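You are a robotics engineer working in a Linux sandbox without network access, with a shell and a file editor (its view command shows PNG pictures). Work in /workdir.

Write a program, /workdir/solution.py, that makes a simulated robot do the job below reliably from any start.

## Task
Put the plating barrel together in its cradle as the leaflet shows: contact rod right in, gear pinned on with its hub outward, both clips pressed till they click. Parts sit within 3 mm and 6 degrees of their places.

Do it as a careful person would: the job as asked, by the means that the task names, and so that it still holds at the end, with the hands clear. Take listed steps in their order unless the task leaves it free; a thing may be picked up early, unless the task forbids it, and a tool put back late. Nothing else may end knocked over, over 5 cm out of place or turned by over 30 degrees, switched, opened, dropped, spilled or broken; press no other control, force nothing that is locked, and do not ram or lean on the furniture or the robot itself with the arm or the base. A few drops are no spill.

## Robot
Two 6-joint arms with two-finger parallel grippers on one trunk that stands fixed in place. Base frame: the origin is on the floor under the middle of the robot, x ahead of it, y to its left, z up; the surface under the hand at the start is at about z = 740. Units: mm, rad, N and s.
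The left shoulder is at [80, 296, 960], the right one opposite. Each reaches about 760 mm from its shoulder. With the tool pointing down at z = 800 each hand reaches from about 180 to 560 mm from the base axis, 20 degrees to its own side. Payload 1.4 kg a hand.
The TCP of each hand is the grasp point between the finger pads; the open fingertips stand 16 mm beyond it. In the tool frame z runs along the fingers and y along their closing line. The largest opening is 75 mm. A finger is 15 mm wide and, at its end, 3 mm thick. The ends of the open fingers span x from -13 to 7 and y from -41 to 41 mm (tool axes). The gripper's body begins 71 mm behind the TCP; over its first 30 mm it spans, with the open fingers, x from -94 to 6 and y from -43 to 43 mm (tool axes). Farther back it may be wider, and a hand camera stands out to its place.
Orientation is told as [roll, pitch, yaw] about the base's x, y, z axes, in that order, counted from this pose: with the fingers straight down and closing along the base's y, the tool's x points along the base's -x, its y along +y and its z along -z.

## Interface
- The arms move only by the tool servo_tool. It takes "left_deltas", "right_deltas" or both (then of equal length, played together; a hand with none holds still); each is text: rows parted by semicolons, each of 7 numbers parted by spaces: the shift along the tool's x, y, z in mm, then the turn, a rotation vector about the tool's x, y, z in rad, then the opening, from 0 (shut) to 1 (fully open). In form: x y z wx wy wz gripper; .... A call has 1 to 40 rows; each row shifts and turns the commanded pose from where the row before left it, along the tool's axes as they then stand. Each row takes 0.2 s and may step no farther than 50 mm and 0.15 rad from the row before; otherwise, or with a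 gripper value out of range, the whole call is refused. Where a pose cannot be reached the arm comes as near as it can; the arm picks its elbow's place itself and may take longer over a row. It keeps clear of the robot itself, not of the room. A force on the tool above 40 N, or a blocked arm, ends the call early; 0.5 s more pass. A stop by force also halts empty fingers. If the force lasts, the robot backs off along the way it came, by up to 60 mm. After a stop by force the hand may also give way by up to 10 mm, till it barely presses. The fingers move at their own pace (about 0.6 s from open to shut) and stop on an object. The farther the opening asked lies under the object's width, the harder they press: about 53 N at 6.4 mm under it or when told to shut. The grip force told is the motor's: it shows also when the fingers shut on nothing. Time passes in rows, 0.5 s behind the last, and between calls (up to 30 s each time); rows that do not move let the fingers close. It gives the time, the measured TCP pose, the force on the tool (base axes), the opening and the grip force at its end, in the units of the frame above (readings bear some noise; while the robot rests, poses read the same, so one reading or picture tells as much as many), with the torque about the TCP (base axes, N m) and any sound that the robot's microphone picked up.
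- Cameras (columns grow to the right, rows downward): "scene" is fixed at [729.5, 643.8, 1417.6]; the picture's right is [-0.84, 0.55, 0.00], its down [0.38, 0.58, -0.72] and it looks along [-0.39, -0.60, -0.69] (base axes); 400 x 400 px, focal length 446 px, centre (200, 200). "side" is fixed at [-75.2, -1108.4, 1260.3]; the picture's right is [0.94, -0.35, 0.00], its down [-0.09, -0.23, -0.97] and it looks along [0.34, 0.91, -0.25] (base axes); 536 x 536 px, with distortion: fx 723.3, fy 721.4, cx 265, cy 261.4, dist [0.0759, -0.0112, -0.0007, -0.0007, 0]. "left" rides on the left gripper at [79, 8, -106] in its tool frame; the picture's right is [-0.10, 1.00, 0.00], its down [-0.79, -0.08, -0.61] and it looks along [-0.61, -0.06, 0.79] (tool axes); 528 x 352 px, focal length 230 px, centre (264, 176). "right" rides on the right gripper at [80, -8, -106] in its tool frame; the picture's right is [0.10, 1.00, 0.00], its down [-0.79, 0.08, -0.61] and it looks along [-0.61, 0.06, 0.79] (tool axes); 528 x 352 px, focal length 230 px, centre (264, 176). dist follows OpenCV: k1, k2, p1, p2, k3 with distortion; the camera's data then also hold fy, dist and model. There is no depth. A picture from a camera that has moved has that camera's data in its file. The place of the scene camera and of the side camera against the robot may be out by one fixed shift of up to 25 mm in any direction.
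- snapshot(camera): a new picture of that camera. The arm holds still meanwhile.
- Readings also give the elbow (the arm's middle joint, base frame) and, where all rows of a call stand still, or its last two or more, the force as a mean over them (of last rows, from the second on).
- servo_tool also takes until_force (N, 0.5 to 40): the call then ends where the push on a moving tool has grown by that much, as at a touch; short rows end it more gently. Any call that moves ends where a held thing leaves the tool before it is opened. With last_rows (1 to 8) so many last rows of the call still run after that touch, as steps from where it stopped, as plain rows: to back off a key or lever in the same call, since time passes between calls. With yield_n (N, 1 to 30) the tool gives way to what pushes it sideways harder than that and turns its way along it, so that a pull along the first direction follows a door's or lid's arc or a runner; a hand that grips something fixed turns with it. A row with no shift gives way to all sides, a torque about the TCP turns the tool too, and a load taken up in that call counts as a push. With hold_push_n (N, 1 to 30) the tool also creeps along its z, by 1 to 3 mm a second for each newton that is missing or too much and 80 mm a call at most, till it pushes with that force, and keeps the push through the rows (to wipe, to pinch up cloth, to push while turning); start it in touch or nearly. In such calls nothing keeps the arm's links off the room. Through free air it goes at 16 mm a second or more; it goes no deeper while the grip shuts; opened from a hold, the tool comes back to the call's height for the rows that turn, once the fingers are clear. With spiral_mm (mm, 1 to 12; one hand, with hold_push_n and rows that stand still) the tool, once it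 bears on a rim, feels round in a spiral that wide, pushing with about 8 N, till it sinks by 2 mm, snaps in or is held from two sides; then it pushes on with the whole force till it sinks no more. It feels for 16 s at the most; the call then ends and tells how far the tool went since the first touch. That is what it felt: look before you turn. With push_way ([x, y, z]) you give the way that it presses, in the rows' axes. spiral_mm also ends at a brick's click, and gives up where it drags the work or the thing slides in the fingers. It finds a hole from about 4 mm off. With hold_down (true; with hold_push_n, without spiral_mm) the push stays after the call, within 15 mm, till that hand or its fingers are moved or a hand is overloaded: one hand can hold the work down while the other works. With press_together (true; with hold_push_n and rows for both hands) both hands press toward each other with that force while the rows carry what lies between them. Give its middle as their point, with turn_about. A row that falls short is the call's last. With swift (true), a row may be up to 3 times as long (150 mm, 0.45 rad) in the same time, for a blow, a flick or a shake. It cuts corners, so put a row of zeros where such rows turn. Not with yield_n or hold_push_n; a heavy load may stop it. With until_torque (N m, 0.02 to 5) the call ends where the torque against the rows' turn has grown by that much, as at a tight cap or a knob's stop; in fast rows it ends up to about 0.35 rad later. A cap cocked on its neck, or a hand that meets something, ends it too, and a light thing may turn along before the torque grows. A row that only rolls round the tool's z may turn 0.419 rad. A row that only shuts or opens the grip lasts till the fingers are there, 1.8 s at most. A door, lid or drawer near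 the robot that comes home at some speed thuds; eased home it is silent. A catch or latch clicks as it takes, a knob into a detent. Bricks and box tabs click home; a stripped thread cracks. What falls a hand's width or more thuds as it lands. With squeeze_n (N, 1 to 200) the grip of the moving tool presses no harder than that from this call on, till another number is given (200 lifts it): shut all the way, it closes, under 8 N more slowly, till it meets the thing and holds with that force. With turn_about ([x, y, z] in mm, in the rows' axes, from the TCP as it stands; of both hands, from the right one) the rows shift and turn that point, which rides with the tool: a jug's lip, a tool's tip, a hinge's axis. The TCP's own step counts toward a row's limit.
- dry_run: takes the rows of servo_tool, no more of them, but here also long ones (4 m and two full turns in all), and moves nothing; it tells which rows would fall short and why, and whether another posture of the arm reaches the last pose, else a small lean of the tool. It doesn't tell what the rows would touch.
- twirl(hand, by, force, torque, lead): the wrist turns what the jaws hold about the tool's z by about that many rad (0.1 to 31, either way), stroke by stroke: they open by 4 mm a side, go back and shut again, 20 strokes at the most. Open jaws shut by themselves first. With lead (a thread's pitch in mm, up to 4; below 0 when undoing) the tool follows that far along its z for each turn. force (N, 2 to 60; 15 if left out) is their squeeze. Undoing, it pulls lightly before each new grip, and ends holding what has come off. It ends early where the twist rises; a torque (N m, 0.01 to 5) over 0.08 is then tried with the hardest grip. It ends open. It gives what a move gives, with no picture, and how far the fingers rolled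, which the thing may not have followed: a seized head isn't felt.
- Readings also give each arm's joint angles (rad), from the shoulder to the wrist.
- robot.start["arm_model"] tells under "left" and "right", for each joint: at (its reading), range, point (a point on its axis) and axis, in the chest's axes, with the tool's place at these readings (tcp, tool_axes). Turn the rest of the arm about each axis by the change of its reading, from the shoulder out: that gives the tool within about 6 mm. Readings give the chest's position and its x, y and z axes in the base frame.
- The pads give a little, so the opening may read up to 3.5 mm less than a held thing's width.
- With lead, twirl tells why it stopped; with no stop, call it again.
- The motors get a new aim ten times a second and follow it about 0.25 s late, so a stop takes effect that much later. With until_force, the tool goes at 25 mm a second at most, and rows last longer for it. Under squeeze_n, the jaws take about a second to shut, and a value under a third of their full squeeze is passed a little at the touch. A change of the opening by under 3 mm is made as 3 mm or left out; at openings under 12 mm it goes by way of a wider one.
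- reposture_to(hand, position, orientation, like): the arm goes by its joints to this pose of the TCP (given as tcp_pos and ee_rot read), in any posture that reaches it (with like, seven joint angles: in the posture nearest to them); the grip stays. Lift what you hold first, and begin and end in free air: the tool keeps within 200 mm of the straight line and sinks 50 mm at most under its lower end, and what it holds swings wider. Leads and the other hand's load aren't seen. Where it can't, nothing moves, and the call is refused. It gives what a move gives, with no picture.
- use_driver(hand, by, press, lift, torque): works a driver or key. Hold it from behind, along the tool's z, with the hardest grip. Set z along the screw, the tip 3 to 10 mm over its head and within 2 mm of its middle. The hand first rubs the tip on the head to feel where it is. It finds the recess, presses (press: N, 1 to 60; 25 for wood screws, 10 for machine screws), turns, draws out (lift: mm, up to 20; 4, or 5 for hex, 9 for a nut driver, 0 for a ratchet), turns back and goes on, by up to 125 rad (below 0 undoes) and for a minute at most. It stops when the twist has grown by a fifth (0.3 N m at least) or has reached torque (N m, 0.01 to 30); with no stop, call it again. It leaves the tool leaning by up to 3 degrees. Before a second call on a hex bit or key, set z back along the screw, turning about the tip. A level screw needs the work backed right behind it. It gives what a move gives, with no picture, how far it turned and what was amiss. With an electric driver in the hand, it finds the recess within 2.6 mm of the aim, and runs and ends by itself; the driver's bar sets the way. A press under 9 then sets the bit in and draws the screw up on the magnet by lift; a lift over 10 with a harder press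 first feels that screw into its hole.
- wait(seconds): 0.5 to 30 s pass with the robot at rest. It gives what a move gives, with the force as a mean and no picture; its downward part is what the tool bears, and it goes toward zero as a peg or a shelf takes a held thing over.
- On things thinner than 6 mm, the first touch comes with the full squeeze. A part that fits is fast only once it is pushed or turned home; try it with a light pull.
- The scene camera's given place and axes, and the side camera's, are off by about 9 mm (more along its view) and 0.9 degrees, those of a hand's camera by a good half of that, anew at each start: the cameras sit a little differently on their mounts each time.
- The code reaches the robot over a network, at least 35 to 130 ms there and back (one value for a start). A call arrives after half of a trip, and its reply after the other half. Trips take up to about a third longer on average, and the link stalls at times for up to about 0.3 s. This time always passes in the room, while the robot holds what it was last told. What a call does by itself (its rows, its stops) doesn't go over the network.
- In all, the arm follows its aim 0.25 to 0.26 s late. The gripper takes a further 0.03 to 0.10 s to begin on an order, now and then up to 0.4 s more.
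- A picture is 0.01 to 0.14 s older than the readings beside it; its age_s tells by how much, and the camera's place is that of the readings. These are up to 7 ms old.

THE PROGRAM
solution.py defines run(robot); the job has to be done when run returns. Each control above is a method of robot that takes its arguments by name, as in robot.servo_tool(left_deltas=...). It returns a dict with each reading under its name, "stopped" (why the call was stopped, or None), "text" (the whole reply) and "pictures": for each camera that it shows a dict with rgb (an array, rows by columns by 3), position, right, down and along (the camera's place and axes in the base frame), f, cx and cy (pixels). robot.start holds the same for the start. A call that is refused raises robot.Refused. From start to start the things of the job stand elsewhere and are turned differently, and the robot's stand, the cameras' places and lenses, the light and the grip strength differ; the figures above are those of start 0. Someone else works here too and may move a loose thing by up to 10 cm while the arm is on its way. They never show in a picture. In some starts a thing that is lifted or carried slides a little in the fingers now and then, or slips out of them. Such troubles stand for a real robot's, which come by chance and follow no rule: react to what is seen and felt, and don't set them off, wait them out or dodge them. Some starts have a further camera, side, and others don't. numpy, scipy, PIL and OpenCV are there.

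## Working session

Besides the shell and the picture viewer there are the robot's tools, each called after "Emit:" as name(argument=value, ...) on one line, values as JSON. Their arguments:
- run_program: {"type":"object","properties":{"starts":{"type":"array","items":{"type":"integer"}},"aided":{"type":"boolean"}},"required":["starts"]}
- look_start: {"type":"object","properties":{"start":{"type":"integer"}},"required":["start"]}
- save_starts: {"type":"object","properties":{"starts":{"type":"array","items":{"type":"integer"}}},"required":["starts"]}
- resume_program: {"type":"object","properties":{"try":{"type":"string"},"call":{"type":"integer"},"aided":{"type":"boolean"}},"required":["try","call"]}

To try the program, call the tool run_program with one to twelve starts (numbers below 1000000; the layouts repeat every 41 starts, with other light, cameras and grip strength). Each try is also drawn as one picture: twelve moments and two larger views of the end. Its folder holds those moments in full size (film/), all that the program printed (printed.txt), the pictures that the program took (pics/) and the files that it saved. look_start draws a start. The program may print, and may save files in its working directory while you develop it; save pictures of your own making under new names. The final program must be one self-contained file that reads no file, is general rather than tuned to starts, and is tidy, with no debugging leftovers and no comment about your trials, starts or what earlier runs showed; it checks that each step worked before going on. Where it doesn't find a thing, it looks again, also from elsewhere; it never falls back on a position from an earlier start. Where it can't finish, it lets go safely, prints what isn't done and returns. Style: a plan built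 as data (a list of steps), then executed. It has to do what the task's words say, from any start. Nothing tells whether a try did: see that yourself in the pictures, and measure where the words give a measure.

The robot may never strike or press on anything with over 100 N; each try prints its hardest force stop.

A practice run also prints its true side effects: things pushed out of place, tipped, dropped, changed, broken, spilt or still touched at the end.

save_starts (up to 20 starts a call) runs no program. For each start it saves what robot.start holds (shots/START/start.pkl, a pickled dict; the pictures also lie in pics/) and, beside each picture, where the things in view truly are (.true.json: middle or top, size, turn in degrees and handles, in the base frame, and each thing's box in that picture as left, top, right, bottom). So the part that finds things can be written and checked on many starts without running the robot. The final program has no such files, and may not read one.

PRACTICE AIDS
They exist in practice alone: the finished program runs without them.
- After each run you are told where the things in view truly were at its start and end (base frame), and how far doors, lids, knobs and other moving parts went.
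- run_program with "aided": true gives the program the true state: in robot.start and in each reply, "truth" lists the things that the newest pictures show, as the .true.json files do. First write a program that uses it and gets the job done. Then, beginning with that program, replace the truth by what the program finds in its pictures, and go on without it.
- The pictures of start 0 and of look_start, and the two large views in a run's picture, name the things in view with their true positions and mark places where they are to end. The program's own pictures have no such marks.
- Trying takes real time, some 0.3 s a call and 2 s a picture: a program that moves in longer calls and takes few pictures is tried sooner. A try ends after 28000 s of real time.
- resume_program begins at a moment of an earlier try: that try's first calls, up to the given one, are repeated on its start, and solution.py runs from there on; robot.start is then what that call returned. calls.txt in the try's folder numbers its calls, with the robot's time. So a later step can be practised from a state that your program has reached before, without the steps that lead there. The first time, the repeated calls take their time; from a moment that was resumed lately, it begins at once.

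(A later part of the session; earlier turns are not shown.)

```bash
cd /workdir; cat src/a_geometry.py src/b_vision.py
```

```text
import itertools
from dataclasses import dataclass

import cv2
import numpy as np
from scipy.optimize import least_squares
from scipy.spatial import ConvexHull
from scipy.spatial.transform import Rotation

HANDS = ("left", "right")
DEG = np.pi / 180
EX, EY, EZ = np.eye(3)


# ---------------------------------------------------------------- geometry

def unit(v):
    v = np.asarray(v, float)
    return v / (np.linalg.norm(v, axis=-1, keepdims=True) + 1e-12)


def shift(x, y=None, z=None):
    p = np.asarray(x, float) if y is None else np.stack(np.broadcast_arrays(x, y, z), -1)
    M = np.tile(np.eye(4), p.shape[:-1] + (1, 1))
    M[..., :3, 3] = p
    return M


def spin(axis, angle):
    """The turn about axis 0, 1 or 2; like most helpers here it also takes whole arrays."""
    M = np.tile(np.eye(4), np.shape(angle) + (1, 1))
    i, j = (axis + 1) % 3, (axis + 2) % 3
    M[..., i, i] = M[..., j, j] = np.cos(angle)
    M[..., j, i] = np.sin(angle)
    M[..., i, j] = -M[..., j, i]
    return M


def frame(axes, origin):
    M = shift(origin)
    M[..., :3, :3] = Rotation.from_matrix(axes).as_matrix()
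    return M


def twist(x):
    x = np.asarray(x, float)
    M = shift(x[..., :3])
    M[..., :3, :3] = Rotation.from_rotvec(x[..., 3:]).as_matrix()
    return M


def untwist(M):
    return np.concatenate([M[..., :3, 3], Rotation.from_matrix(M[..., :3, :3]).as_rotvec()], -1)


def inv(M):
    out = np.zeros_like(M)
    out[..., :3, :3] = np.swapaxes(M[..., :3, :3], -1, -2)
    out[..., :3, 3:] = -out[..., :3, :3] @ M[..., :3, 3:]
    out[..., 3, 3] = 1
    return out


def put(M, points):
    return np.asarray(points, float) @ np.swapaxes(M[..., :3, :3], -1, -2) + (
        M[..., None, :3, 3] if M.ndim > 2 else M[:3, 3])


def gap(A, B):
    """Distance and angle between two poses."""
    chord = np.linalg.norm(A[..., :3, :3] - B[..., :3, :3], axis=(-1, -2))
    return np.linalg.norm(A[..., :3, 3] - B[..., :3, 3], axis=-1), 2 * np.arcsin(np.minimum(1, chord / np.sqrt(8)))


def between(A, B, steps):
    return A @ twist(np.outer(np.arange(1, steps + 1) / steps, untwist(inv(A) @ B)))


def combos(*values):
    return [np.ravel(g) for g in np.meshgrid(*values, indexing="ij")]


def circle(centre, axis, radius, n):
    axis = unit(axis)
    u = unit(np.cross(axis, EZ if abs(axis[2]) < 0.9 else EX))
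    t = np.arange(n) * 2 * np.pi / n
    return centre + radius * (np.outer(np.cos(t), u) + np.outer(np.sin(t), np.cross(axis, u)))


def corners(x, y, z):
    return np.array(list(itertools.product(x, y, z)), float)


def faces(points):
    planes = ConvexHull(points).equations
    return planes[np.unique(np.round(planes, 3), axis=0, return_index=True)[1]]


def bound(points):
    """The middle and the radius of a ball around the points."""
    middle = (points.min(0) + points.max(0)) / 2
    return np.r_[middle, np.linalg.norm(points - middle, axis=1).max()]


def sure(*deviations):
    return np.diag(1 / np.array(deviations, float) ** 2)


def turned(information, M):
    """What is known of a pose in an outer frame, told in the frame M."""
    R = np.kron(np.eye(2), M[:3, :3])
    R[:3, 3:] = np.cross(M[:3, 3], M[:3, :3].T).T
    return R.T @ information @ R


def about(point, M):
    """The move M, carried out about a point."""
    return shift(point) @ M @ shift(-np.asarray(point, float))


def spread_out(points, n):
    """n of the points, far from each other."""
    chosen, far = [], np.linalg.norm(points - points.mean(0), axis=1)
    for _ in range(n):
        chosen.append(points[far.argmax()])
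        near = np.linalg.norm(points - chosen[-1], axis=1)
        far = near if len(chosen) == 1 else np.minimum(far, near)
    return np.array(chosen)


HERE = np.eye(4)
DOWN = spin(1, np.pi)


# ---------------------------------------------------------------- arm kinematics
# A posture: the shoulder's yaw, three pitches (shoulder, elbow, wrist), the wrist's side swing and its roll.

LOW = np.array([-2.55, -1.536, -1.536, -3.107, -1.536, -2.06])
HIGH = np.array([2.55, 2.059, 1.483, -0.035, 1.536, 2.06])
LINKS = shift([(0, 0, 0), (20, 0, 0), (0, 0, 264), (245, 0, 60), (0, 0, -74), (0, 0, 0)])
AXES = (2, 1, 1, 1, 0, 2)
FLANGE = DOWN @ shift(44, 0, 166.3)


def chain(base, posture):
    """The frames of the six joints and of the tool."""
    frames = [base]
    for k in range(6):
        frames.append(frames[-1] @ LINKS[k] @ spin(AXES[k], posture[..., k]))
    return frames[1:] + [frames[-1] @ FLANGE]


def solve(base, tool):
    """The posture for a tool pose, and by how many radians it stays inside the joints' ranges."""
    wrist = inv(base) @ tool @ inv(FLANGE)
    x, y, z = np.moveaxis(wrist[..., :3, 3], -1, 0)
    yaw = np.arctan2(y, x)
    R = spin(2, -yaw) @ wrist
    pitch = np.arctan2(R[..., 0, 2], R[..., 2, 2])
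    swing = -np.arcsin(np.clip(R[..., 1, 2], -1, 1))
    roll = np.arctan2(R[..., 1, 0], R[..., 1, 1])
    out, up = np.hypot(x, y) - 20 + 74 * np.sin(pitch), z + 74 * np.cos(pitch)
    upper, fore = 264, np.hypot(245, 60)
    cosine = (out ** 2 + up ** 2 - upper ** 2 - fore ** 2) / (2 * upper * fore)
    bend = np.arccos(np.clip(cosine, -1, 1))
    shoulder = np.arctan2(out, up) - np.arctan2(fore * np.sin(bend), upper + fore * np.cos(bend))
    elbow = bend - np.arctan2(245, 60)
    posture = np.stack([yaw, shoulder, elbow, pitch - shoulder - elbow, swing, roll], -1)
    room = np.minimum(posture - LOW, HIGH - posture).min(-1)
    return posture, np.minimum(room, bend - 0.25)


def read_pose(reply, hand):
    return frame(Rotation.from_euler("xyz", reply[hand + "_ee_rot"]).as_matrix(), reply[hand + "_tcp_pos"]) @ DOWN
# ---------------------------------------------------------------- shapes, and fitting them to pictures

class Shape:
    """A thing as convex solids, with points along the edges that a camera can see."""

    def __init__(self, step):
        self.step = step
        self.points, self.tangents, self.weights = np.zeros((0, 3)), np.zeros((0, 3)), np.zeros(0)
        self.hulls, self.solids, self.rounds, self.bounds = [], [], [], np.zeros((0, 4))

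    def add(self, points, tangents, weight):
        self.points = np.vstack([self.points, points])
        self.tangents = np.vstack([self.tangents, unit(tangents)])
        self.weights = np.r_[self.weights, np.full(len(points), weight)]

    def path(self, points, weight=1.0, shut=False):
        points = np.array(points, float)
        for a, b in zip(points, np.roll(points, -1, 0) if shut else points[1:]):
            length = np.linalg.norm(b - a)
            n = max(1, round((length - 2) / self.step))
            along = 0.5 + ((np.arange(n) + 0.5) / n - 0.5) * max(0, 1 - 2 / length)
            self.add(a + np.outer(along, b - a), np.tile(b - a, (n, 1)), weight)

    def ring(self, centre, axis, radius, weight=1.0):
        points = circle(np.array(centre, float), axis, radius, max(8, round(6.3 * radius / self.step)))
        self.add(points, np.cross(axis, points - centre), weight)

    def solid(self, points):
        points = np.array(points, float)
        self.hulls.append(points)
        self.solids.append(faces(points))
        self.bounds = np.vstack([self.bounds, bound(points)])

    def prism(self, near, far, weight=1.0):
        self.solid(np.vstack([near, far]))
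        if weight:
            self.path(near, weight, True)
            self.path(far, weight, True)
            for edge in zip(near, far):
                self.path(edge, weight)

    def box(self, x, y, z, weight=1.0):
        base = [(x[0], y[0]), (x[1], y[0]), (x[1], y[1]), (x[0], y[1])]
        self.prism([(*p, z[0]) for p in base], [(*p, z[1]) for p in base], weight)

    def round(self, a, b, radii, rims=(1, 1), weight=1.0):
        a, b = np.array(a, float), np.array(b, float)
        self.solid(np.vstack([circle(a, b - a, radii[0], 16), circle(b, b - a, radii[1], 16)]))
        for centre, radius, rim in zip((a, b), radii, rims):
            if rim:
                self.ring(centre, b - a, radius, rim)
        if weight:
            self.rounds.append((a, b, radii, weight))

    def edges(self, eye):
        """The sharp edges, and the outlines of the round solids as seen from there."""
        points, tangents, weights = [self.points], [self.tangents], [self.weights]
        for a, b, (ra, rb), weight in self.rounds:
            axis = unit(b - a)
            toward = eye - a - axis * ((eye - a) @ axis)
            lean = min(0.99, (ra + rb) / 2 / (np.linalg.norm(toward) + 1e-9))
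            n = max(2, round(np.linalg.norm(b - a) / self.step))
            for sign in (1, -1):
                out = lean * unit(toward) + sign * np.sqrt(1 - lean ** 2) * np.cross(axis, unit(toward))
                side = b + rb * out - a - ra * out
                points.append(a + ra * out + np.outer((np.arange(n) + 0.5) / n, side))
                tangents.append(np.tile(unit(side), (n, 1)))
                weights.append(np.full(n, weight))
        return np.vstack(points), np.vstack(tangents), np.concatenate(weights)

    def hides(self, eye, points, grow=-0.15):
        hidden = np.zeros(len(points), bool)
        if not (len(points) and self.solids):
            return hidden
        target = bound(points)
        line, middles = target[:3] - eye, self.bounds[:, :3] - eye
        along = np.clip(middles @ line / (line @ line), 0, 1)
        near = np.linalg.norm(middles - np.outer(along, line), axis=1) < self.bounds[:, 3] + target[3] + 2 * abs(grow)
        for planes in itertools.compress(self.solids, near):
            slope = (points - eye) @ planes[:, :3].T
            at = (grow - planes[:, :3] @ eye - planes[:, 3]) / np.where(np.abs(slope) < 1e-9, 1e-9, slope)
            hidden |= np.where(slope < 0, at, 0).max(1) < np.where(slope >= 0, at, 1).min(1).clip(max=1)
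        return hidden


class Lens:
    """What a hand camera would see. A view takes a shape into the camera's frame."""

    def __init__(self, data):
        self.focal = data["f"]
        self.centre = np.array([data["cx"], data["cy"]]) - 0.5
        self.size = np.array(data["rgb"].shape[1::-1])

    def project(self, points):
        return points[..., :2] / np.maximum(points[..., 2:], 1) * self.focal + self.centre

    def rays(self, pixels):
        return np.c_[(pixels - self.centre) / self.focal, np.ones(len(pixels))]

    def open_to(self, points, covers):
        """Which points lie in the picture, clear of the covers: (shape, view, growth) each."""
        pixels = self.project(points)
        seen = (points[:, 2] > 15) & (pixels > 2).all(1) & (pixels < self.size - 3).all(1)
        for shape, view, grow in covers:
            back = inv(view)
            seen[seen] = ~shape.hides(back[:3, 3], put(back, points[seen]), grow)
        return seen

    def outline(self, shape, view, covers=()):
        """The edge points in sight, with their pixels, their normals in the picture and their weights."""
        points, tangents, weights = shape.edges(inv(view)[:3, 3])
        seen = self.open_to(put(view, points), [(shape, view, -0.15), *covers])
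        points, pixels = points[seen], self.project(put(view, points[seen]))
        run = self.project(put(view, points + tangents[seen])) - pixels
        spacing = np.minimum(1, np.linalg.norm(run, axis=1) * shape.step / 3)
        return points, pixels, unit(run[:, ::-1] * [-1, 1]), weights[seen] * spacing

    def slopes(self, view, points, normals):
        """How far edge points move along their normals as the shape shifts and turns in its own frame."""
        at = put(view, points)
        push = (self.focal / at[:, 2:] * np.c_[normals, -(normals * at[:, :2]).sum(1) / at[:, 2]]) @ view[:3, :3]
        return np.c_[push, np.cross(points, push)]


TINTS = {"red": lambda warm, sun: (warm > 0.3) & (warm > 1.6 * sun + 0.45),
         "yellow": lambda warm, sun: (sun > 0.3) & (sun > 1.3 * warm + 0.15),
         "green": lambda warm, sun: (warm < -0.18) & (sun > -0.07),
         "blue": lambda warm, sun: (warm < -0.1) & (sun < -0.1) & (warm + sun < -0.33),
         "cream": lambda warm, sun: (np.abs(warm) < 0.075) & (np.abs(sun - 0.02) < 0.09) & (sun > warm - 0.065)}


class Picture(Lens):
    GAMMA = 2.4

    def __init__(self, data):
        super().__init__(data)
        self.rgb = data["rgb"].astype(np.float32)
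        self.linear = cv2.GaussianBlur((self.rgb / 255 + 0.05) ** self.GAMMA, (0, 0), 0.6)
        red, green, blue = np.log(cv2.GaussianBlur(self.rgb, (0, 0), 0.7) + 8).transpose(2, 0, 1)
        self.chroma = np.dstack([red - green, green - blue])
        self.maps = {}

    def tinted(self, tint, cast):
        """Where the picture has this tint; cast is the chroma that this camera gives the drum's cream."""
        if tint not in self.maps:
            warm, sun = (self.chroma - cast).transpose(2, 0, 1)
            self.maps[tint] = TINTS[tint](warm, sun)
        return self.maps[tint]

    def at(self, image, pixels):
        column, row = np.moveaxis(np.clip(np.round(pixels).astype(int), 0, self.size - 1), -1, 0)
        return image[row, column]

    def edge_maps(self, spread):
        """For eight directions: how much of such an edge lies near each pixel."""
        if spread not in self.maps:
            smooth = cv2.GaussianBlur(self.rgb, (0, 0), 0.85)
            gain = 0.25 / np.sqrt(20 + smooth.mean(2, keepdims=True))
            gx, gy = cv2.Sobel(smooth, -1, 1, 0) * gain, cv2.Sobel(smooth, -1, 0, 1) * gain
            xx, xy, yy = (gx * gx).sum(2), (gx * gy).sum(2), (gy * gy).sum(2)
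            disc = cv2.getStructuringElement(cv2.MORPH_ELLIPSE, (2 * int(spread) + 1,) * 2)
            maps = []
            for angle in np.arange(8) * np.pi / 8:
                c, s = float(np.cos(angle)), float(np.sin(angle))
                power = c * c * xx + 2 * c * s * xy + s * s * yy
                edge = (power / (xx + yy + 1e-6)) ** 6 * power / (power + 3)
                maps.append(cv2.GaussianBlur(cv2.dilate(edge, disc), (0, 0), 0.6 * spread))
            self.maps[spread] = np.array(maps)
        return self.maps[spread]

    def agreement(self, pixels, normals, weights, spread):
        """How well each of many placings of an outline lies on the picture's edges."""
        direction = np.round(np.arctan2(normals[:, 1], normals[:, 0]) * 8 / np.pi).astype(int) % 8
        at = np.round(pixels).astype(int)
        inside = ((at >= 0) & (at < self.size)).all(-1)
        found = self.edge_maps(spread)[direction, at[..., 1] * inside, at[..., 0] * inside]
        return np.where(inside, found, 0.1) @ weights / weights.sum()

    def crossings(self, pixels, normals, reach):
        """The steps in colour along each normal: where they lie and how clear they are."""
        along = np.arange(-reach - 1, reach + 1.01, 0.5)
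        lines = pixels[:, None] + along[:, None] * normals[:, None]
        beside = (normals[:, ::-1] * [1, -1])[:, None]
        light = sum(cv2.remap(self.linear, (lines + k * beside).astype(np.float32), None, cv2.INTER_LINEAR,
                              borderMode=cv2.BORDER_REPLICATE) for k in (-1, 0, 1)) / 3
        step = np.linalg.norm(light[:, 2:] - light[:, :-2], axis=2)
        a, b, c = step[:, :-2], step[:, 1:-1], step[:, 2:]
        peak = (b > a) & (b >= c)
        shown = 255 * light ** (1 / self.GAMMA)
        height = peak * 0.6 * np.linalg.norm(shown[:, 4:] - shown[:, :-4], axis=2) / np.sqrt(8 + shown[:, 2:-2].mean(2))
        clear = height ** 2 / (height ** 2 + 1) * np.minimum(1, height / (0.5 * height.max(1, keepdims=True) + 1e-9))
        return along[2:-2] + 0.25 * peak * (a - c) / np.minimum(a - 2 * b + c, -1e-9), clear

    def search(self, shape, view, moves, covers=(), spread=1.5, keep=3):
        """The views that suit best among those made by these moves in the camera's frame."""
        points, _, normals, weights = self.outline(shape, view, covers)
        if len(points) < 6:
            return []
        few = slice(None, None, 1 + len(points) // 160)
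        points = put(view, points[few]).astype(np.float32)
        marks = np.concatenate([self.agreement(self.project(put(some, points)), normals[few], weights[few], spread)
                                for some in np.array_split(moves, 1 + len(moves) // 2000)])
        middles = self.project(put(moves, points.mean(0)[None])[:, 0])
        found = []
        for _ in range(keep):
            best = marks.argmax()
            found.append(moves[best] @ view)
            marks[np.abs(middles - middles[best]).max(1) < 2 * spread] = -1
        return found


class Fit:
    """A shape's view, fitted to the edges in a picture (or in a list of pictures that share it)."""

    def __init__(self, shape, pictures, covers, guess, expected, prior, blurs):
        self.pose, self.information, self.quality, self.amount = guess, np.zeros((6, 6)), 0.0, 0.0
        pictures = pictures if isinstance(pictures, list) else [pictures]
        for blur in blurs:
            points, pixels, normals, weights = pictures[0].outline(shape, self.pose, covers)
            if len(points) < 6:
                self.quality = 0.0
                return
            found = [picture.crossings(pixels, normals, max(2.5, np.ceil(2 * blur))) for picture in pictures]
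            places, clear = map(np.concatenate, zip(*found))
            slopes = np.tile(pictures[0].slopes(self.pose, points, normals), (len(pictures), 1))
            weights = np.tile(weights, len(pictures))
            off, move, rows = untwist(inv(expected) @ self.pose), np.zeros(6), np.arange(len(weights))
            for _ in range(3):
                match = clear / (1 + ((places - (slopes @ move)[:, None]) / blur) ** 2) ** 2
                best = match.argmax(1)
                trust = weights * match[rows, best] / (0.25 + blur ** 2 / 2)
                self.information = slopes.T @ (slopes * trust[:, None])
                move = np.linalg.solve(self.information + prior, slopes.T @ (trust * places[rows, best]) - prior @ off)
            self.pose = self.pose @ twist(move)
            self.amount = weights.sum()
            self.quality = weights @ match[rows, best] / self.amount
```

```bash
cd /workdir; cat src/c_arms.py src/d_shapes.py
```

```text
# ---------------------------------------------------------------- the arms' bodies and their errors

def finger_points():
    """Points on one finger (y counts outward from its pad), each with the room it is given."""
    rows = []
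    for z, back, thick, room in ((18, -8, 2.4, 0), (12, -13, 3.3, 0), (5, -19, 4.4, 0.5), (-3, -27, 5.5, 1),
                                 (-12, -35, 6.7, 1.5), (-22, -43, 11, 2.5), (-32, -53, 15.5, 3.5),
                                 (-44, -66, 21, 5), (-56, -84, 25, 6)):
        xs = np.linspace(6, back, 2 + int((6 - back) / (10 + 2 * room)))
        rows += [(x + 1.4, y, z - 1.8, room) for x in xs for y in (room, thick)]
    return np.array(rows)


FINGER = finger_points()
PALM = np.array([(x, y, -84, 19) for x in (-80, -56, -32, -8) for y in (-29, 0, 29)]
                + [(x, y, z, 6.6) for x in (-91, 3) for y in (-40, 0, 40) for z in (-71, -98)]
                + [(-44, 0, z, 36) for z in (-115, -140, -170, -195)] + [(-82, 0, -108, 17)]
                + [(87, y, -117, 20) for y in (-7, 7)] + [(x, 0, -119, 15.5) for x in (8, 32, 56)], float)
LIMBS = {1: [(0, 0, z, 55) for z in (110, 160, 210, 264)],
         2: [(x, 0, 60, 48) for x in (0, 50, 100, 150, 200, 245)],
         3: [(0, 0, -30, 48), (62, 0, -74, 46)]}


def hand_balls(width):
    return np.vstack([PALM] + [FINGER * [1, s, 1, 1] + [0, s * width / 2, 0, 0] for s in (1, -1)])


def gravity_loads(base, posture):
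    """About how far the arm's own weight bends each joint, or takes up its play, from -1 to 1."""
    frames = chain(base, posture)
    torques = np.zeros(np.shape(posture))
    for link, middle, weight in ((1, (0, 0, 150), 12), (2, (130, 0, 50), 10), (3, (20, 0, -60), 7), (5, (0, 0, -60), 8)):
        at = frames[link][..., :3, :3] @ np.array(middle, float) + frames[link][..., :3, 3]
        for k in range(1, link + 1):
            moment = np.cross(at - frames[k][..., :3, 3], [0, 0, -weight])
            torques[..., k] += (moment * frames[k][..., :3, AXES[k]]).sum(-1) / 1000
    return np.tanh(torques / [1, 20, 12, 0.3, 0.2, 1])


class Arm:
    """One arm: what it reads, what it was told, and where that truly puts its tool."""

    DOUBT = np.array([5, 3, 3, 0.005, 0.012, 0.003] + [0.04] * 6 + [1e-5, 0.02, 0.02, 0.005, 0.006, 1e-5])

    def __init__(self, hand, start):
        self.hand = hand
        self.side = 1 if hand == "left" else -1
        axis = np.add(start["chest position"], start["arm_model"][hand]["point"][0])
        self.base = shift(axis[0], axis[1], start["chest position"][2])
        self.errors = np.zeros(18)
        self.mount = nominal_mount(self.side)
        self.cast = np.array([0.03, 0.15])
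        self.trim = np.zeros(6)
        self.opening = 75.0
        self.thing = self.held = self.gripped = None
        self.way_out = None
        self.read(start)
        self.told = self.posture
        self.park = np.array([0.45 * self.side, -0.35, -0.1, -0.95, 0, 0])

    def read(self, reply):
        self.posture = solve(self.base, read_pose(reply, self.hand))[0]
        self.width = reply[self.hand + "_gripper_width"]
        self.force = np.array(reply.get(self.hand + "_mean force", reply[self.hand + "_force"]))

    @property
    def load(self):
        """Balls that fill what the hand holds, in the tool's frame."""
        if self.thing:
            return np.c_[put(self.held, self.thing.kind.balls[:, :3]), self.thing.kind.balls[:, 3]]

    def frames(self, posture, errors=None):
        """The true frames; the errors are those of the stand, of the joints' zeros and of the joints' give."""
        e = self.errors if errors is None else errors
        return chain(self.base @ twist(e[:6]), posture + e[6:12] + e[12:] * gravity_loads(self.base, posture))

    def tool(self):
        return self.frames(self.posture)[-1]

    def reach(self, tool):
        """The readings at which the tool truly has this pose, and their room to the joints' ends."""
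        e = self.errors
        true, room = solve(self.base @ twist(e[:6]), tool)
        posture = true - e[6:12]
        posture = posture - e[12:] * gravity_loads(self.base, posture)
        return posture, np.minimum(room, np.minimum(posture - LOW, HIGH - posture).min(-1))

    def balls(self, posture, width, load=None):
        """Balls that fill the arm, the hand and its load: middles and radii."""
        frames = self.frames(posture)
        groups = [(frames[k], np.array(rows, float)) for k, rows in LIMBS.items()]
        groups.append((frames[-1], np.vstack([hand_balls(width)] + ([] if load is None else [load]))))
        return (np.concatenate([put(M, rows[:, :3]) for M, rows in groups], -2),
                np.concatenate([rows[:, 3] for _, rows in groups]))


def clearance(middles, radii, obstacles, enough=60.0):
    """The least distance of each set of balls from obstacles: (shape, pose, growth) each."""
    points, radii = middles.reshape(-1, 3), np.broadcast_to(radii, middles.shape[:-1]).ravel()
    least = np.full(len(points), enough)
    for shape, pose, grow in obstacles:
        ball = bound(np.vstack(shape.hulls))
        near = np.flatnonzero(np.linalg.norm(points - put(pose, ball[:3]), axis=1) - radii < ball[3] + enough)
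        local = put(inv(pose), points[near]).T
        distance = np.min([(planes[:, :3] @ local + planes[:, 3:]).max(0) for planes in shape.solids], 0)
        least[near] = np.minimum(least[near], distance - radii[near] - grow)
    return least.reshape(middles.shape[:-1]).min(-1)
# ---------------------------------------------------------------- the shapes of the hand and of the parts

def gripper_shape(side, width):
    """The fingers' edges as the hand's own camera sees them, and the solids that block its sight."""
    shape = Shape(2.5)

    def on(finger, points):
        points = np.array(points, float) * [1, finger, 1] + [0, finger * width / 2, 0]
        return put(twist([1.4, 0, -1.8, 0.0073, -0.0037, 0]), points) * [1, side, 1]

    for finger in (-1, 1):
        shape.path(on(finger, [(5.1, 2.4, 15.8), (6, 6.7, -12), (6.2, 20.1, -44.5)]))
        shape.path(on(finger, [(0, 0.4, 18), (-7.9, 0.6, 18.4), (-19.3, 0.4, 4.9), (-50.2, 2.4, -29.7)]))
        waist = list(corners((6, -34.5), (0.3, 6.7), (-12,)))
        shape.solid(on(finger, waist + list(corners((6, -8), (0, 2.4), (18,)))))
        shape.solid(on(finger, waist + [(6, 25, -53), (-60, 2, -40)] + list(corners((6, -80), (3, 24), (-61,)))))
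    shape.solid(on(1, corners((6.4, -45), (-36, 25), (-61.5, -74))))
    shape.solid(corners((0.7, -87), (-45, 45), (-70, -100)))
    shape.solid(corners((-8, -80), (-36, 36), (-100, -260)))
    for finger, line in ((-1, [(3.7, 26.2, -53.3), (6.1, 24, -60.2)]), (-1, [(3, 24.3, -60.8), (-40, 24.3, -60.7)]),
                         (1, [(4.5, 23.3, -52), (4.1, 23.5, -67)]), (1, [(-3.3, 24.6, -68.1), (-38.7, 24.6, -68.2)]),
                         (1, [(6.3, -30, -63.1), (6.5, -11, -63.3)]), (1, [(2.4, -36.1, -63.7), (1.8, -35.7, -70.4)])):
        shape.path(on(finger, line))
    shape.path(on(1, [(-1.7, -20.3 - width / 2, -69.1), (-1.5, 0.7 - width / 2, -69.4)]))
    return shape


def nominal_mount(side):
    right, along = np.array([-0.0973 * side, 0.9953, 0]), np.array([-0.609, -0.0595 * side, 0.791])
    return frame(np.c_[right, np.cross(along, right), along], (79.5, 7.7 * side, -106.4))


def drum_shape():
    """Origin on the axis, in the middle of the body; the bush points along y."""
    shape = Shape(4.0)
    section = [(-23.1, -40), (23.1, -40), (46.2, 0), (25, 36.7), (25, 52), (-25, 52), (-25, 36.7), (-46.2, 0)]
    for s in (-1, 1):
        flank = [(21, -40), (23.1, -40), (46.2, 0), (25, 36.7), (21, 36.7)]
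        shape.solid([(s * x, y, z) for x, z in flank for y in (-73, 73)])
        shape.solid([(x, s * y, z) for x, z in section if z < 50 for y in (65, 73)])
        shape.box((s * 21, s * 25), (-73, 73), (30, 52), 0)
        shape.box((-25, 25), (s * 65, s * 73), (30, 52), 0)
    shape.box((-23, 23), (-73, 73), (-40, -37), 0)
    ends = [np.array([(x, y, z) for x, z in section]) for y in (-73, 73)]
    for end in ends:
        shape.path(end, shut=True)
    for k, edge in enumerate(zip(*ends)):
        shape.path(edge, 0.3 if k in (3, 6) else 1)
    shape.path([(-21, -65, 52), (21, -65, 52), (21, 65, 52), (-21, 65, 52)], shut=True)
    shape.step = 2.5
    shape.round((0, 73, 0), (0, 95, 0), (11, 11))
    shape.ring((0, 95, 0), EY, 3.5)
    shape.round((0, -73, 0), (0, -85, 0), (11, 11), (0, 0.5), 0.5)
    shape.box((-6, 6), (-119, -85), (-6, 6))
    shape.ring((0, -111.5, 6), EZ, 2.5)
    shape.box((-48, 48), (-84, 84), (-68, -42), 0)
    for y in (-1, 1):
        shape.box((-30, 30), (y * 74, y * 84), (-45, -26), 0)
        for x in (-1, 1):
            shape.box((x * 24, x * 46), (y * 40, y * 64), (-45, -16), 0)
    return shape


def baffle_shape():
    """Origin in the middle of the hole."""
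    shape = Shape(3.0)
    shape.box((-20.2, 20.2), (-1.7, 1.7), (-40.4, 40.4))
    for y in (-1.7, 1.7):
        shape.ring((0, y, 0), EY, 6.45)
    return shape


def rod_shape():
    """Origin where the shaft leaves the head; the head points along y."""
    shape = Shape(3.0)
    shape.round((0, 0, 0), (0, -131, 0), (3, 3), (0.5, 0))
    shape.round((0, -131, 0), (0, -137, 0), (3, 1.2), (0, 1))
    shape.box((-8.4, 8.4), (0.8, 28.9), (-8.4, 8.4), 1.5)
    return shape


def gear_shape():
    """Origin in the middle of the flat face; the hub points along z."""
    shape = Shape(2.0)
    shape.round((0, 0, 0), (0, 0, 7.9), (28, 28), (0, 0), 0)
    shape.round((0, 0, 8), (0, 0, 18), (13, 13), (0.5, 1))
    for z in (0, 18):
        shape.path([(-6.4, -6.4, z), (6.4, -6.4, z), (6.4, 6.4, z), (-6.4, 6.4, z)], 2, True)
    for z, weight in ((8, 0.5), (0, 0.25)):
        tooth = [(25, -1.9, z), (29, -0.87, z), (29, 0.87, z), (25, 1.9, z)]
        shape.path(put(spin(2, np.arange(28) * np.pi / 14), tooth).reshape(-1, 3), weight, True)
    return shape


def pin_shape():
    """Origin where the shank leaves the head; the head points along z."""
    shape = Shape(1.5)
    shape.round((0, 0, 0), (0, 0, 19), (6.4, 6.4))
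    shape.round((0, 0, 0), (0, 0, -19.3), (1.6, 1.6), (0, 0), 0.6)
    shape.round((0, 0, -19.3), (0, 0, -22.3), (1.6, 0.6), (0, 0.5), 0.6)
    return shape


def door_shape():
    """Origin in the middle of the plate's underside."""
    shape = Shape(4.0)
    shape.box((-24.9, 24.9), (-72.3, 72.3), (0.3, 3.8))
    shape.box((-5.6, 5.6), (-14.9, 14.9), (3.8, 19.4), 0.5)
    shape.box((-20, 20), (-64, 64), (-6, 0.3), 0.3)
    for y in (-56.1, -37, 37, 56.1):
        shape.box((-21.5, 21.5), (y - 1.4, y + 1.4), (3.8, 5.9), 0.5)
    return shape


def clip_shape():
    """Origin in the middle of the bridge's underside."""
    shape = Shape(2.0)
    shape.box((-28.3, 28.3), (-6.9, 6.9), (0, 3.5))
    shape.box((-7.9, 7.9), (-6.8, 6.8), (3.5, 17.4))
    leg = [(28.7, 0), (28.7, -13.4), (27.1, -13.4), (25.3, -9.9), (25.3, 0)]
    for s in (-1, 1):
        shape.prism(*([(s * x, y, z) for x, z in leg] for y in (-6.9, 6.9)))
    return shape


def blocks(*boxes):
    shape = Shape(4.0)
    for box in boxes:
        shape.box(*box, 0)
    return shape


def leaflet_shape():
    """Origin on the table, in the middle of the lower edge; the board leans back along x."""
    shape = Shape(8.0)
    face = [(0, -210, 2), (0, 210, 2), (185, 210, 265), (185, -210, 265)]
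    shape.path(face, shut=True)
    shape.solid(face + list(corners((0, 200), (-210, 210), (0,))) + [(200, y, 265) for y in (-210, 210)])
    return shape
```

```bash
cd /workdir; cat src/d_things.py src/e_motion.py src/f_sight.py
```

```text
# ---------------------------------------------------------------- the parts and the plan

TABLE = 740.0
DRUM, LEAFLET = drum_shape(), leaflet_shape()
JIG = blocks(((84, 116), (-216, -184), (-68, -41)), ((-74, 74), (-13, 13), (-68, -60)))  # pin stand, cradle's lugs
PAD_SPOTS = ((-2, 4), (-1, 8), (2, 11), (-3, 11), (3, 13.5), (-3, 13.5), (6, 15.5))


@dataclass(eq=False)
class Pinch:
    """A way to take a part between the pads, told in the part's frame."""

    point: tuple
    closing: np.ndarray
    way: np.ndarray        # where the fingers point when the hand is upright
    width: float
    leans: tuple = (12,)   # the best leans of the hand toward its camera's side, in degrees
    cost: float = 0.0
    short: float = 0.0     # how far before the seat the fingers have to let go; infinite if it won't do for seating


class Kind:
    """A kind of part.

    painted: its solids that show the tint. turns: the turns that leave it as it is.
    rests: how it can lie on the table, the usual way first. holder: what it stands in when it rests that way.
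    twins: moves after which it looks much the same, but isn't.
    tip: the point that enters first. heel: (point, opening) where fingertips can push it home.
    """

    def __init__(self, name, shape, tint, painted, turns, rests, pinches, tip, heel, holder=None, twins=()):
        self.name, self.shape, self.tint, self.turns, self.rests = name, shape, tint, turns, rests
        self.tip, self.heel, self.holder, self.twins = np.array(tip, float), heel, holder, twins
        draw = np.random.default_rng(0).dirichlet
        inside = [draw([0.6 / len(hull) ** 0.5] * len(hull), 300) @ hull for hull in shape.hulls]
        self.size = np.ptp(np.vstack(shape.hulls), axis=0).max()
        self.middle = (np.vstack(shape.hulls).min(0) + np.vstack(shape.hulls).max(0)) / 2
        self.marks = spread_out(np.vstack([0.85 * inside[k] + 0.15 * shape.hulls[k].mean(0) for k in painted]), 30)
        self.balls = np.c_[spread_out(np.vstack(shape.hulls + inside), 40), np.full(40, 2.0)]
        rows = []
        for pinch, sign, lean, (x, z) in itertools.product(pinches, (1, -1), range(-84, 85, 6), PAD_SPOTS):
            upright = frame(np.c_[np.cross(sign * pinch.closing, pinch.way), sign * pinch.closing, pinch.way], pinch.point)
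            leaning = min(1.5, *(abs(lean - best) / 25 + 0.3 * rank for rank, best in enumerate(pinch.leans)))
            rows.append((upright @ spin(1, -lean * DEG) @ shift(-x, 0, -z), pinch.width, pinch.short,
                         pinch.cost + leaning + z / 10 + abs(x - lean / 12) / 30 + (z > 15)))
        grips, widths, shorts, costs = map(np.array, zip(*rows))
        balls = np.array([hand_balls(width + 1.5) for width in widths])
        free = clearance(put(grips, balls[..., :3]), balls[..., 3], [(shape, HERE, 0)]) > 0.1
        self.grips, self.widths, self.shorts, self.costs = grips[free], widths[free], shorts[free], costs[free]


def turns_about(axis, n):
    return spin(axis, np.arange(n) * 2 * np.pi / n)


BAFFLE = Kind(
    "baffle", baffle_shape(), "blue", [0], turns_about(2, 2),
    rests=[shift(0, 0, 45.5), shift(0, 0, 2) @ spin(0, 90 * DEG)],
    pinches=[Pinch((0, 0, 33), EY, -EZ, 3.5), Pinch((0, 0, 33), EY, -EZ, 3.5, (36,), cost=0.6, short=16),
             Pinch((0, 0, 35), EX, -EZ, 41, cost=0.9, short=24)],
    tip=(0, 0, -40.4), heel=((0, 0, 40.4), 0),
    holder=blocks(((-27, 27), (3, 16), (-45.5, -17)), ((-27, 27), (-16, -3), (-45.5, -17))))
ROD = Kind(
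    "contact rod", rod_shape(), "yellow", [0], turns_about(1, 4),
    rests=[shift(0, 0, 15), shift(0, 0, 9) @ spin(0, 3 * DEG)],
    pinches=[Pinch((0, 17, 0), EX, -EZ, 18, (30,))] + [
        Pinch((0, -20, 0), roll[:3, 0], -roll[:3, 2], 6, (24,), cost=0.8, short=42)
        for roll in spin(1, np.array([-36, -26, -14, 14, 26, 36]) * DEG)],
    tip=(0, -137, 0), heel=((0, 30, 0), 0),
    holder=blocks(((-13, 13), (-113, 27), (-15, -9)), ((-13, 13), (-96, -86), (-9, -3))))
GEAR = Kind(
    "gear", gear_shape(), "yellow", [0, 1], turns_about(2, 4),
    rests=[HERE, shift(0, 0, 18) @ spin(0, np.pi)],
    pinches=[Pinch((0, 0, 14), turn[:3, 0], -EZ, 26, (40, -33)) for turn in turns_about(2, 24)[:12]],
    tip=(0, 0, 0), heel=((0, 0, 18), 16), twins=turns_about(2, 28)[1:7])
PIN = Kind(
    "pin", pin_shape(), "green", [0], turns_about(2, 24),
    rests=[shift(0, 0, 6.4) @ spin(1, 90 * DEG)],
    pinches=[Pinch((0, 0, 11), EY, EX, 13, (33,)), Pinch((0, 0, -1.6), EZ, EX, 41.3, cost=0.5, short=np.inf)] + [
        Pinch((0, 0, 10), spin(0, skew * DEG)[:3, 1], EX, width, cost=cost, short=np.inf)
        for skew, width, cost in ((20, 19, 0.6), (-20, 19, 0.6), (40, 23, 0.9), (-40, 23, 0.9))] + [
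        Pinch((0, 0, -1), spin(0, skew * DEG)[:3, 1], EX, 42, cost=1.2, short=np.inf) for skew in (68, -68)],
    tip=(0, 0, -22.3), heel=((0, 0, 19), 0), twins=[about((0, 0, 9.5), spin(0, np.pi))])
DOOR = Kind(
    "door", door_shape(), "cream", [0], turns_about(2, 2),
    rests=[shift(0, 0, 6), shift(0, 0, 16.5) @ spin(1, 140 * DEG)],
    pinches=[Pinch((0, 0, 13), EX, -EZ, 12), Pinch((0, 0, 13), EY, -EZ, 30, cost=0.4)] + [
        Pinch((0, y, 2), EX, -EZ, 50, cost=0.8, short=np.inf) for y in (-48, 48)],
    tip=(0, 0, -6), heel=((0, 0, 20), 0))
CLIP = Kind(
    "clip", clip_shape(), "red", [0, 1, 2, 3], turns_about(2, 2),
    rests=[shift(0, 0, 13.4), shift(0, 0, 7) @ spin(0, 90 * DEG), shift(0, 0, 17.5) @ spin(0, np.pi)],
    pinches=[Pinch((0, 0, 11), EX, -EZ, 16), Pinch((0, 0, 11), EY, -EZ, 14, cost=0.3)],
    tip=(0, 0, -13.4), heel=((0, 0, 17.5), 0))
KINDS = (GEAR, BAFFLE, DOOR, ROD, PIN, CLIP)


@dataclass(eq=False)
class Step:
    """One part to be put in. Seat and way are told in the drum's frame, depths back from the seat."""

    name: str
    kind: Kind
    seat: np.ndarray
    way: np.ndarray
    entry: float           # the depth at which the tip meets the mouth
    push: float = 4.0      # how far the command may run ahead of the part at the seat
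    clicks: bool = False
    watched: bool = False  # the fingers hide the mouth from their own camera


PLAN = [
    Step("baffle into its slot", BAFFLE, shift(0, 0, 3), -EZ, entry=89.4),
    Step("contact rod right in", ROD, shift(0, 95, 0), -EY, entry=137, push=7, watched=True),
    Step("gear onto the shaft, hub outward", GEAR, shift(0, -85, 0) @ spin(0, 90 * DEG), EY, entry=34, push=6),
    Step("pin through the shaft", PIN, shift(0, -111.5, 6), -EZ, entry=22.3, push=3),
    Step("door onto the collar", DOOR, shift(0, 0, 52), -EZ, entry=6, push=3),
    Step("clip at the gear's end", CLIP, shift(0, -46.6, 56), -EZ, entry=13.4, push=12, clicks=True),
    Step("clip at the rod's end", CLIP, shift(0, 46.6, 56), -EZ, entry=13.4, push=12, clicks=True),
]


@dataclass(eq=False)
class Thing:
    """One part in the room, as it was last seen."""

    kind: Kind
    pose: np.ndarray = None
    trust: float = 0.0
    state: str = "loose"   # or "held", or "placed"
    sight: object = None
    moved: bool = False
    upset: bool = False    # it may no longer rest in the usual way
    detours: int = 0

    @property
    def middle(self):
        return put(self.pose, self.kind.middle)


# ---------------------------------------------------------------- moving

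class Trouble(Exception):
    """A move or a step did not come off."""


def ease(n):
    """Fractions of a way, for n rows that start and end softly."""
    t = np.arange(1, n + 1) / n
    return t * t * (3 - 2 * t)


def thread(stations, fractions):
    """Postures along a way of straight pieces in joint space."""
    stations = np.array(stations)
    lengths = np.linalg.norm(np.diff(stations, axis=0) * [3, 3, 2.5, 1.5, 1.3, 1], axis=1) + 1e-9
    ends = np.r_[0, np.cumsum(lengths)]
    return np.stack([np.interp(fractions * ends[-1], ends, column) for column in stations.T], -1)


class Mover:
    """Moves the arms between the obstacles that are known."""

    def __init__(self, robot):
        self.robot = robot
        self.arms = {hand: Arm(hand, robot.start) for hand in HANDS}
        self.random = np.random.default_rng(0)
        self.things = [Thing(step.kind) for step in PLAN]
        self.fixtures = {"robot": (blocks(((-70, 175), (-440, 440), (790, 850)), ((-110, 10), (-60, 60), (790, 1700))), HERE)}
        self.heard = ""

    def other(self, arm):
        return self.arms["right" if arm.hand == "left" else "left"]

    def obstacles(self, but=()):
        fixed = [(shape, pose, 0) for name, (shape, pose) in self.fixtures.items() if name not in but]
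        return fixed + [(thing.kind.shape, thing.pose, 3 * (thing.state == "loose")) for thing in self.things
                        if thing.pose is not None and thing.state != "held" and thing not in but]

    def room(self, arm, postures, width, load=None, but=(), alone=False):
        """How far the arm stays from everything. Only the fingers and their load may come down to the table."""
        middles, radii = arm.balls(postures, width, load)
        least = clearance(middles, radii, self.obstacles(but))
        if "table" not in but:
            least = np.minimum(least, (middles[..., 2] - radii - TABLE - 8 * (radii > 6.5)).min(-1))
        if not alone:
            other = self.other(arm)
            centres, sizes = other.balls(other.posture, other.opening, other.load)
            for k in np.flatnonzero((sizes > 15) | (np.arange(len(sizes)) % 9 == 0)):
                distance = np.linalg.norm(middles - centres[k], axis=-1) - radii
                least = np.minimum(least, distance.min(-1) - max(sizes[k], 20))
        return least

    def send(self, arm, postures, **options):
        """Command these postures, one a row."""
        for first in range(0, len(postures), 40):
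            some = postures[first:first + 40]
            poses = chain(arm.base, np.vstack([arm.told, some]))[-1]
            rows = np.c_[untwist(inv(poses[:-1]) @ poses[1:]), np.full(len(some), arm.opening / 75)]
            text = ";".join(" ".join(f"{value:.6f}" for value in row) for row in rows)
            try:
                reply = self.robot.servo_tool(**{arm.hand + "_deltas": text}, **options)
            except self.robot.Refused as refusal:
                raise Trouble(f"the {arm.hand} arm refused a move ({refusal})") from refusal
            for each in self.arms.values():
                each.read(reply)
            self.heard += reply["text"]
            if reply["stopped"] or "out of reach" in reply["text"]:
                arm.told, arm.trim = arm.posture, np.zeros(6)
                raise Trouble(f"the {arm.hand} arm stopped short ({reply['stopped'] or 'out of reach'})")
            arm.told = some[-1]

    def follow(self, arm, postures, rest=2):
        told = np.vstack([arm.told, np.clip(postures + arm.trim, LOW + 0.01, HIGH - 0.01)])
        poses = chain(arm.base, told)[-1]
        far, turn = gap(poses[:-1], poses[1:])
        pieces = np.ceil(np.maximum(far / 44, turn / 0.135) + 1e-9).astype(int)
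        rows = [a + (b - a) * (k + 1) / n for a, b, n in zip(told, told[1:], pieces) for k in range(n)]
        self.send(arm, np.array(rows + rows[-1:] * rest))

    def glide(self, arm, tool, pace=10.0, rest=1):
        """Take the tool straight to a pose, by about pace mm a row."""
        start = arm.frames(arm.told - arm.trim)[-1]
        far, turn = gap(start, tool)
        way = start @ twist(np.outer(ease(2 + int(max(far, turn * 250) / pace)), untwist(inv(start) @ tool)))
        postures, reach = arm.reach(way)
        if reach.min() < 0.012:
            raise Trouble(f"the {arm.hand} arm cannot reach there")
        self.follow(arm, postures, rest)

    def correct(self, arm, tool, point, free=np.zeros(3)):
        """Trim the command by what the readings miss of a pose, above all at a point of the tool; gives that miss."""
        now = arm.tool()
        miss = put(tool, point) - put(now, point)
        miss -= free * (miss @ free)
        turn = untwist(inv(now) @ tool) * [0, 0, 0, 0.4, 0.4, 0.4]
        wanted = shift(0.7 * miss) @ now @ about(point, twist(turn))
        arm.trim = np.clip(arm.trim + arm.reach(wanted)[0] - arm.posture, -0.04, 0.04)
        return np.linalg.norm(miss)

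    def aim(self, arm, tool, point=np.zeros(3), within=0.8, tries=4):
        """Glide to a pose and work off the joints' lag."""
        self.glide(arm, tool)
        for _ in range(tries):
            if np.linalg.norm(put(tool, point) - put(arm.tool(), point)) < within:
                break
            self.correct(arm, tool, point)
            self.glide(arm, tool, rest=0)

    def route(self, arm, goal, margin):
        """A way to a posture that keeps the margin wherever its two ends allow."""
        def room(postures):
            return self.room(arm, postures, max(arm.opening, arm.width), arm.load)

        ends = np.array([arm.posture, goal])
        tools = arm.frames(ends)[-1]
        at_ends = np.minimum(room(ends), margin) - 2
        lifted = []
        for end, tool in zip(ends, tools):
            postures, reach = arm.reach(shift(0, 0, np.arange(0, 200, 30)) @ tool)
            lifted.append([end] + [p for p, r in zip(postures[1:], reach[1:]) if r > 0.05])
        for attempt in range(400):
            if attempt < 7:
                via = [some[min(attempt, len(some) - 1)] for some in lifted]
            else:
                first, last = (some[self.random.integers(len(some))] for some in lifted)
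                high = [p + self.random.normal(size=6) * min(0.5, 0.004 * attempt) for p in (first, last)]
                for posture, tuck in zip(high, self.random.uniform(0, min(1, attempt / 60), 2)):
                    posture[1:4] += tuck * (np.array([-0.2, 0.0, -0.8]) - posture[1:4])
                via = [first, *np.clip(high, LOW + 0.08, HIGH - 0.08), last]
            way = [ends[0], *via, goal]
            postures = thread(way, np.linspace(0, 1, 70))
            distance, turn = gap(arm.frames(postures)[-1][:, None], tools)
            allowed = (at_ends + 0.12 * np.maximum(distance, 100 * turn)).min(1).clip(max=margin)
            if (postures[:, 2] > -1.25).all() and (room(postures) >= allowed * (1 if attempt < 200 else 0.6) - 0.5).all():
                return way
        raise Trouble(f"no free way for the {arm.hand} arm")

    def travel(self, arm, goal, margin=22.0):
        way = self.route(arm, goal, margin)
        poses = chain(arm.base, thread(way, np.linspace(0, 1, 41)))[-1]
        far, turn = gap(poses[:-1], poses[1:])
        arm.trim = np.zeros(6)
        self.follow(arm, thread(way, ease(3 + int(np.maximum(far / 32, turn / 0.11).sum()))))

    def park(self, arm):
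        if np.abs(arm.posture - arm.park).max() > 0.1:
            self.travel(arm, arm.park)

    def grip(self, arm, opening, **options):
        arm.opening = float(np.clip(opening, 0, 75))
        self.send(arm, np.array([arm.told] * 2), **options)


# ---------------------------------------------------------------- looking

class Sight:
    """A picture of a hand camera, with the posture in which it was taken.

    Covers are what blocks the camera's sight: (shape, view, growth) each.
    """

    def __init__(self, arm, data):
        self.arm, self.posture, self.width = arm, arm.posture, arm.width
        self.picture = Picture(data)
        self.gripper = gripper_shape(arm.side, arm.width)
        self.drum = None

    @property
    def camera(self):
        return self.arm.frames(self.posture)[-1] @ self.arm.mount

    def covers(self, things=(), grow=1.0):
        """The hand and other things, (shape, pose) each."""
        back = inv(self.camera)
        return [(self.gripper, inv(self.arm.mount), 1.5)] + [(shape, back @ pose, grow) for shape, pose in things]

    def shows(self, points, covers):
        return self.picture.open_to(put(inv(self.camera), points), covers)

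    def distance(self, point):
        return np.linalg.norm(point - self.camera[:3, 3])

    def on_level(self, pixels, height):
        """Where the pixels' rays come down to this height."""
        camera = self.camera
        rays = self.picture.rays(pixels) @ camera[:3, :3].T
        return camera[:3, 3] + rays * ((height - camera[2, 3]) / np.minimum(rays[:, 2:], -1e-3))

    def fit(self, shape, pose, covers, prior, reach, blurs=(2.5, 1.5, 1, 0.7, 0.5)):
        """Fit a shape that may lie up to reach mm from the pose. The fit's pose is a view."""
        view = inv(self.camera) @ pose
        guesses = [view]
        if reach:
            middle = put(view, bound(np.vstack(shape.hulls))[:3])
            spread = 2.5 if reach > 8 else 1.5
            step = np.linalg.norm(middle) / self.picture.focal * spread
            across = np.arange(-np.ceil(reach / step), np.ceil(reach / step) + 1) * step
            rolls = np.linspace(-1, 1, 5) * reach / 500 if reach > 8 else [0]
            x, y, z, roll = combos(across, across, (-0.35 * reach, 0, 0.35 * reach), rolls)
            moves = shift(np.c_[x, y, 0 * x] + np.outer(z, unit(middle))) @ about(middle, spin(2, roll))
            guesses += self.picture.search(shape, view, moves, covers, spread)
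        return max((Fit(shape, self.picture, covers, guess, view, prior, blurs) for guess in guesses),
                   key=lambda fit: fit.quality * min(1, fit.amount / 100) ** 0.5)

    def paint(self, kind, view, covers):
        """The share of a part's marks that have its tint, and the share of them that is in sight."""
        marks = put(view, kind.marks)
        seen = self.picture.open_to(marks, covers)
        tinted = self.picture.at(self.picture.tinted(kind.tint, self.arm.cast), self.picture.project(marks[seen]))
        return tinted.sum() / max(1, seen.sum()), seen.mean()

    def judge(self, kind, pose, covers, reach=0):
        """Fit a part that rests near the pose; gives how sure that is, and the pose."""
        prior = turned(sure(8, 8, 1.5, 0.015, 0.015, 0.15), shift(-put(pose, kind.middle)) @ pose)
        fit = self.fit(kind.shape, pose, covers, prior, reach)
        paint, seen = self.paint(kind, fit.pose, covers)
        return fit.quality * min(1, 0.25 + paint) * min(1, seen / 0.7), self.camera @ fit.pose

    def tell_apart(self, kind, pose, covers):
        """Judge a part against the poses in which it looks much the same."""
        return max((self.judge(kind, pose @ twin, covers) for twin in [HERE, *kind.twins]), key=lambda each: each[0])

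    def leads(self, kind, covers):
        """The pixels of patches that have the kind's tint and might be a part of it."""
        rows, columns = np.nonzero(self.picture.tinted(kind.tint, self.arm.cast)[::2, ::2])
        points = self.on_level(2.0 * np.c_[columns, rows], TABLE + put(kind.rests[0], kind.marks)[:, 2].mean())
        rays = points - self.camera[:3, 3]
        good = (np.linalg.norm(rays, axis=1) < 480) & (unit(rays)[:, 2] < -0.42)
        good[good] = self.shows(points[good], covers)
        rows, columns, points = rows[good], columns[good], points[good]
        mask = np.zeros(self.picture.size[::-1] // 2, np.uint8)
        mask[rows, columns] = 1
        labels = cv2.connectedComponents(cv2.dilate(mask, np.ones((3, 3), np.uint8)))[1][rows, columns]
        found = []
        for label in np.unique(labels):
            some = labels == label
            area = some.sum() * (2 * self.distance(points[some].mean(0)) / self.picture.focal) ** 2
            if some.sum() > 3 and 0.01 < area / kind.size ** 2 < 1.5:
                found.append(2.0 * np.c_[columns[some], rows[some]])
        return sorted(found, key=len, reverse=True)[:4]

    def explains(self, kind, pose, patch):
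        """The share of a patch that a part in this pose would fill."""
        grain = self.distance(pose[:3, 3]) / self.picture.focal
        back = inv(pose) @ self.camera
        return kind.shape.hides(back[:3, 3], put(back, 2000 * self.picture.rays(patch)), 2 * grain).mean()

    def recognise(self, kind, rest, patch, covers):
        """Try a part in every turn around a patch; gives the best judgement."""
        picture, back = self.picture, inv(self.camera)
        anchor = put(rest, kind.marks).mean(0)
        spot = self.on_level(patch.mean(0)[None], TABLE + anchor[2])[0]
        grain = self.distance(spot) / picture.focal
        step = max(kind.size / 40, 1.5 * grain)
        spread = 1.5 if step < 2 * grain else 2.5 if step < 3.5 * grain else 4
        across = np.arange(-np.ceil(0.27 * kind.size / step), np.ceil(0.27 * kind.size / step) + 1) * step
        slides = np.c_[tuple(combos(across, across, [0]))]
        moves = (slides @ back[:3, :3].T).astype(np.float32)[:, None]
        alike = ((rest @ kind.turns @ inv(rest))[:, 2, 2] > 0.999).sum()
        tinted, tries = picture.tinted(kind.tint, self.arm.cast), []
        for yaw in np.arange(0, 2 * np.pi / alike, min(0.2, 2.5 * step / kind.size)):
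            pose = shift(spot) @ spin(2, yaw) @ shift(-anchor) @ rest
            points, _, normals, weights = picture.outline(kind.shape, back @ pose, covers)
            if len(points) > 10:
                paint = picture.at(tinted, picture.project(put(back @ pose, kind.marks) + moves)).mean(1)
                likely = np.argsort(-paint)[:250]
                few = slice(None, None, 1 + len(points) // 100)
                pixels = picture.project(put(back @ pose, points[few]).astype(np.float32) + moves[likely])
                marks = picture.agreement(pixels, normals[few], weights[few], spread) * (0.25 + paint[likely])
                tries.append((marks.max(), shift(slides[likely[marks.argmax()]]) @ pose))
        tries.sort(key=lambda each: -each[0])
        judged = [self.judge(kind, pose, covers) for _, pose in tries[:8]]
        return max(((mark * min(1, self.explains(kind, pose, patch) / 0.9) ** 2, pose) for mark, pose in judged),
                   key=lambda each: each[0], default=(0, None))
```

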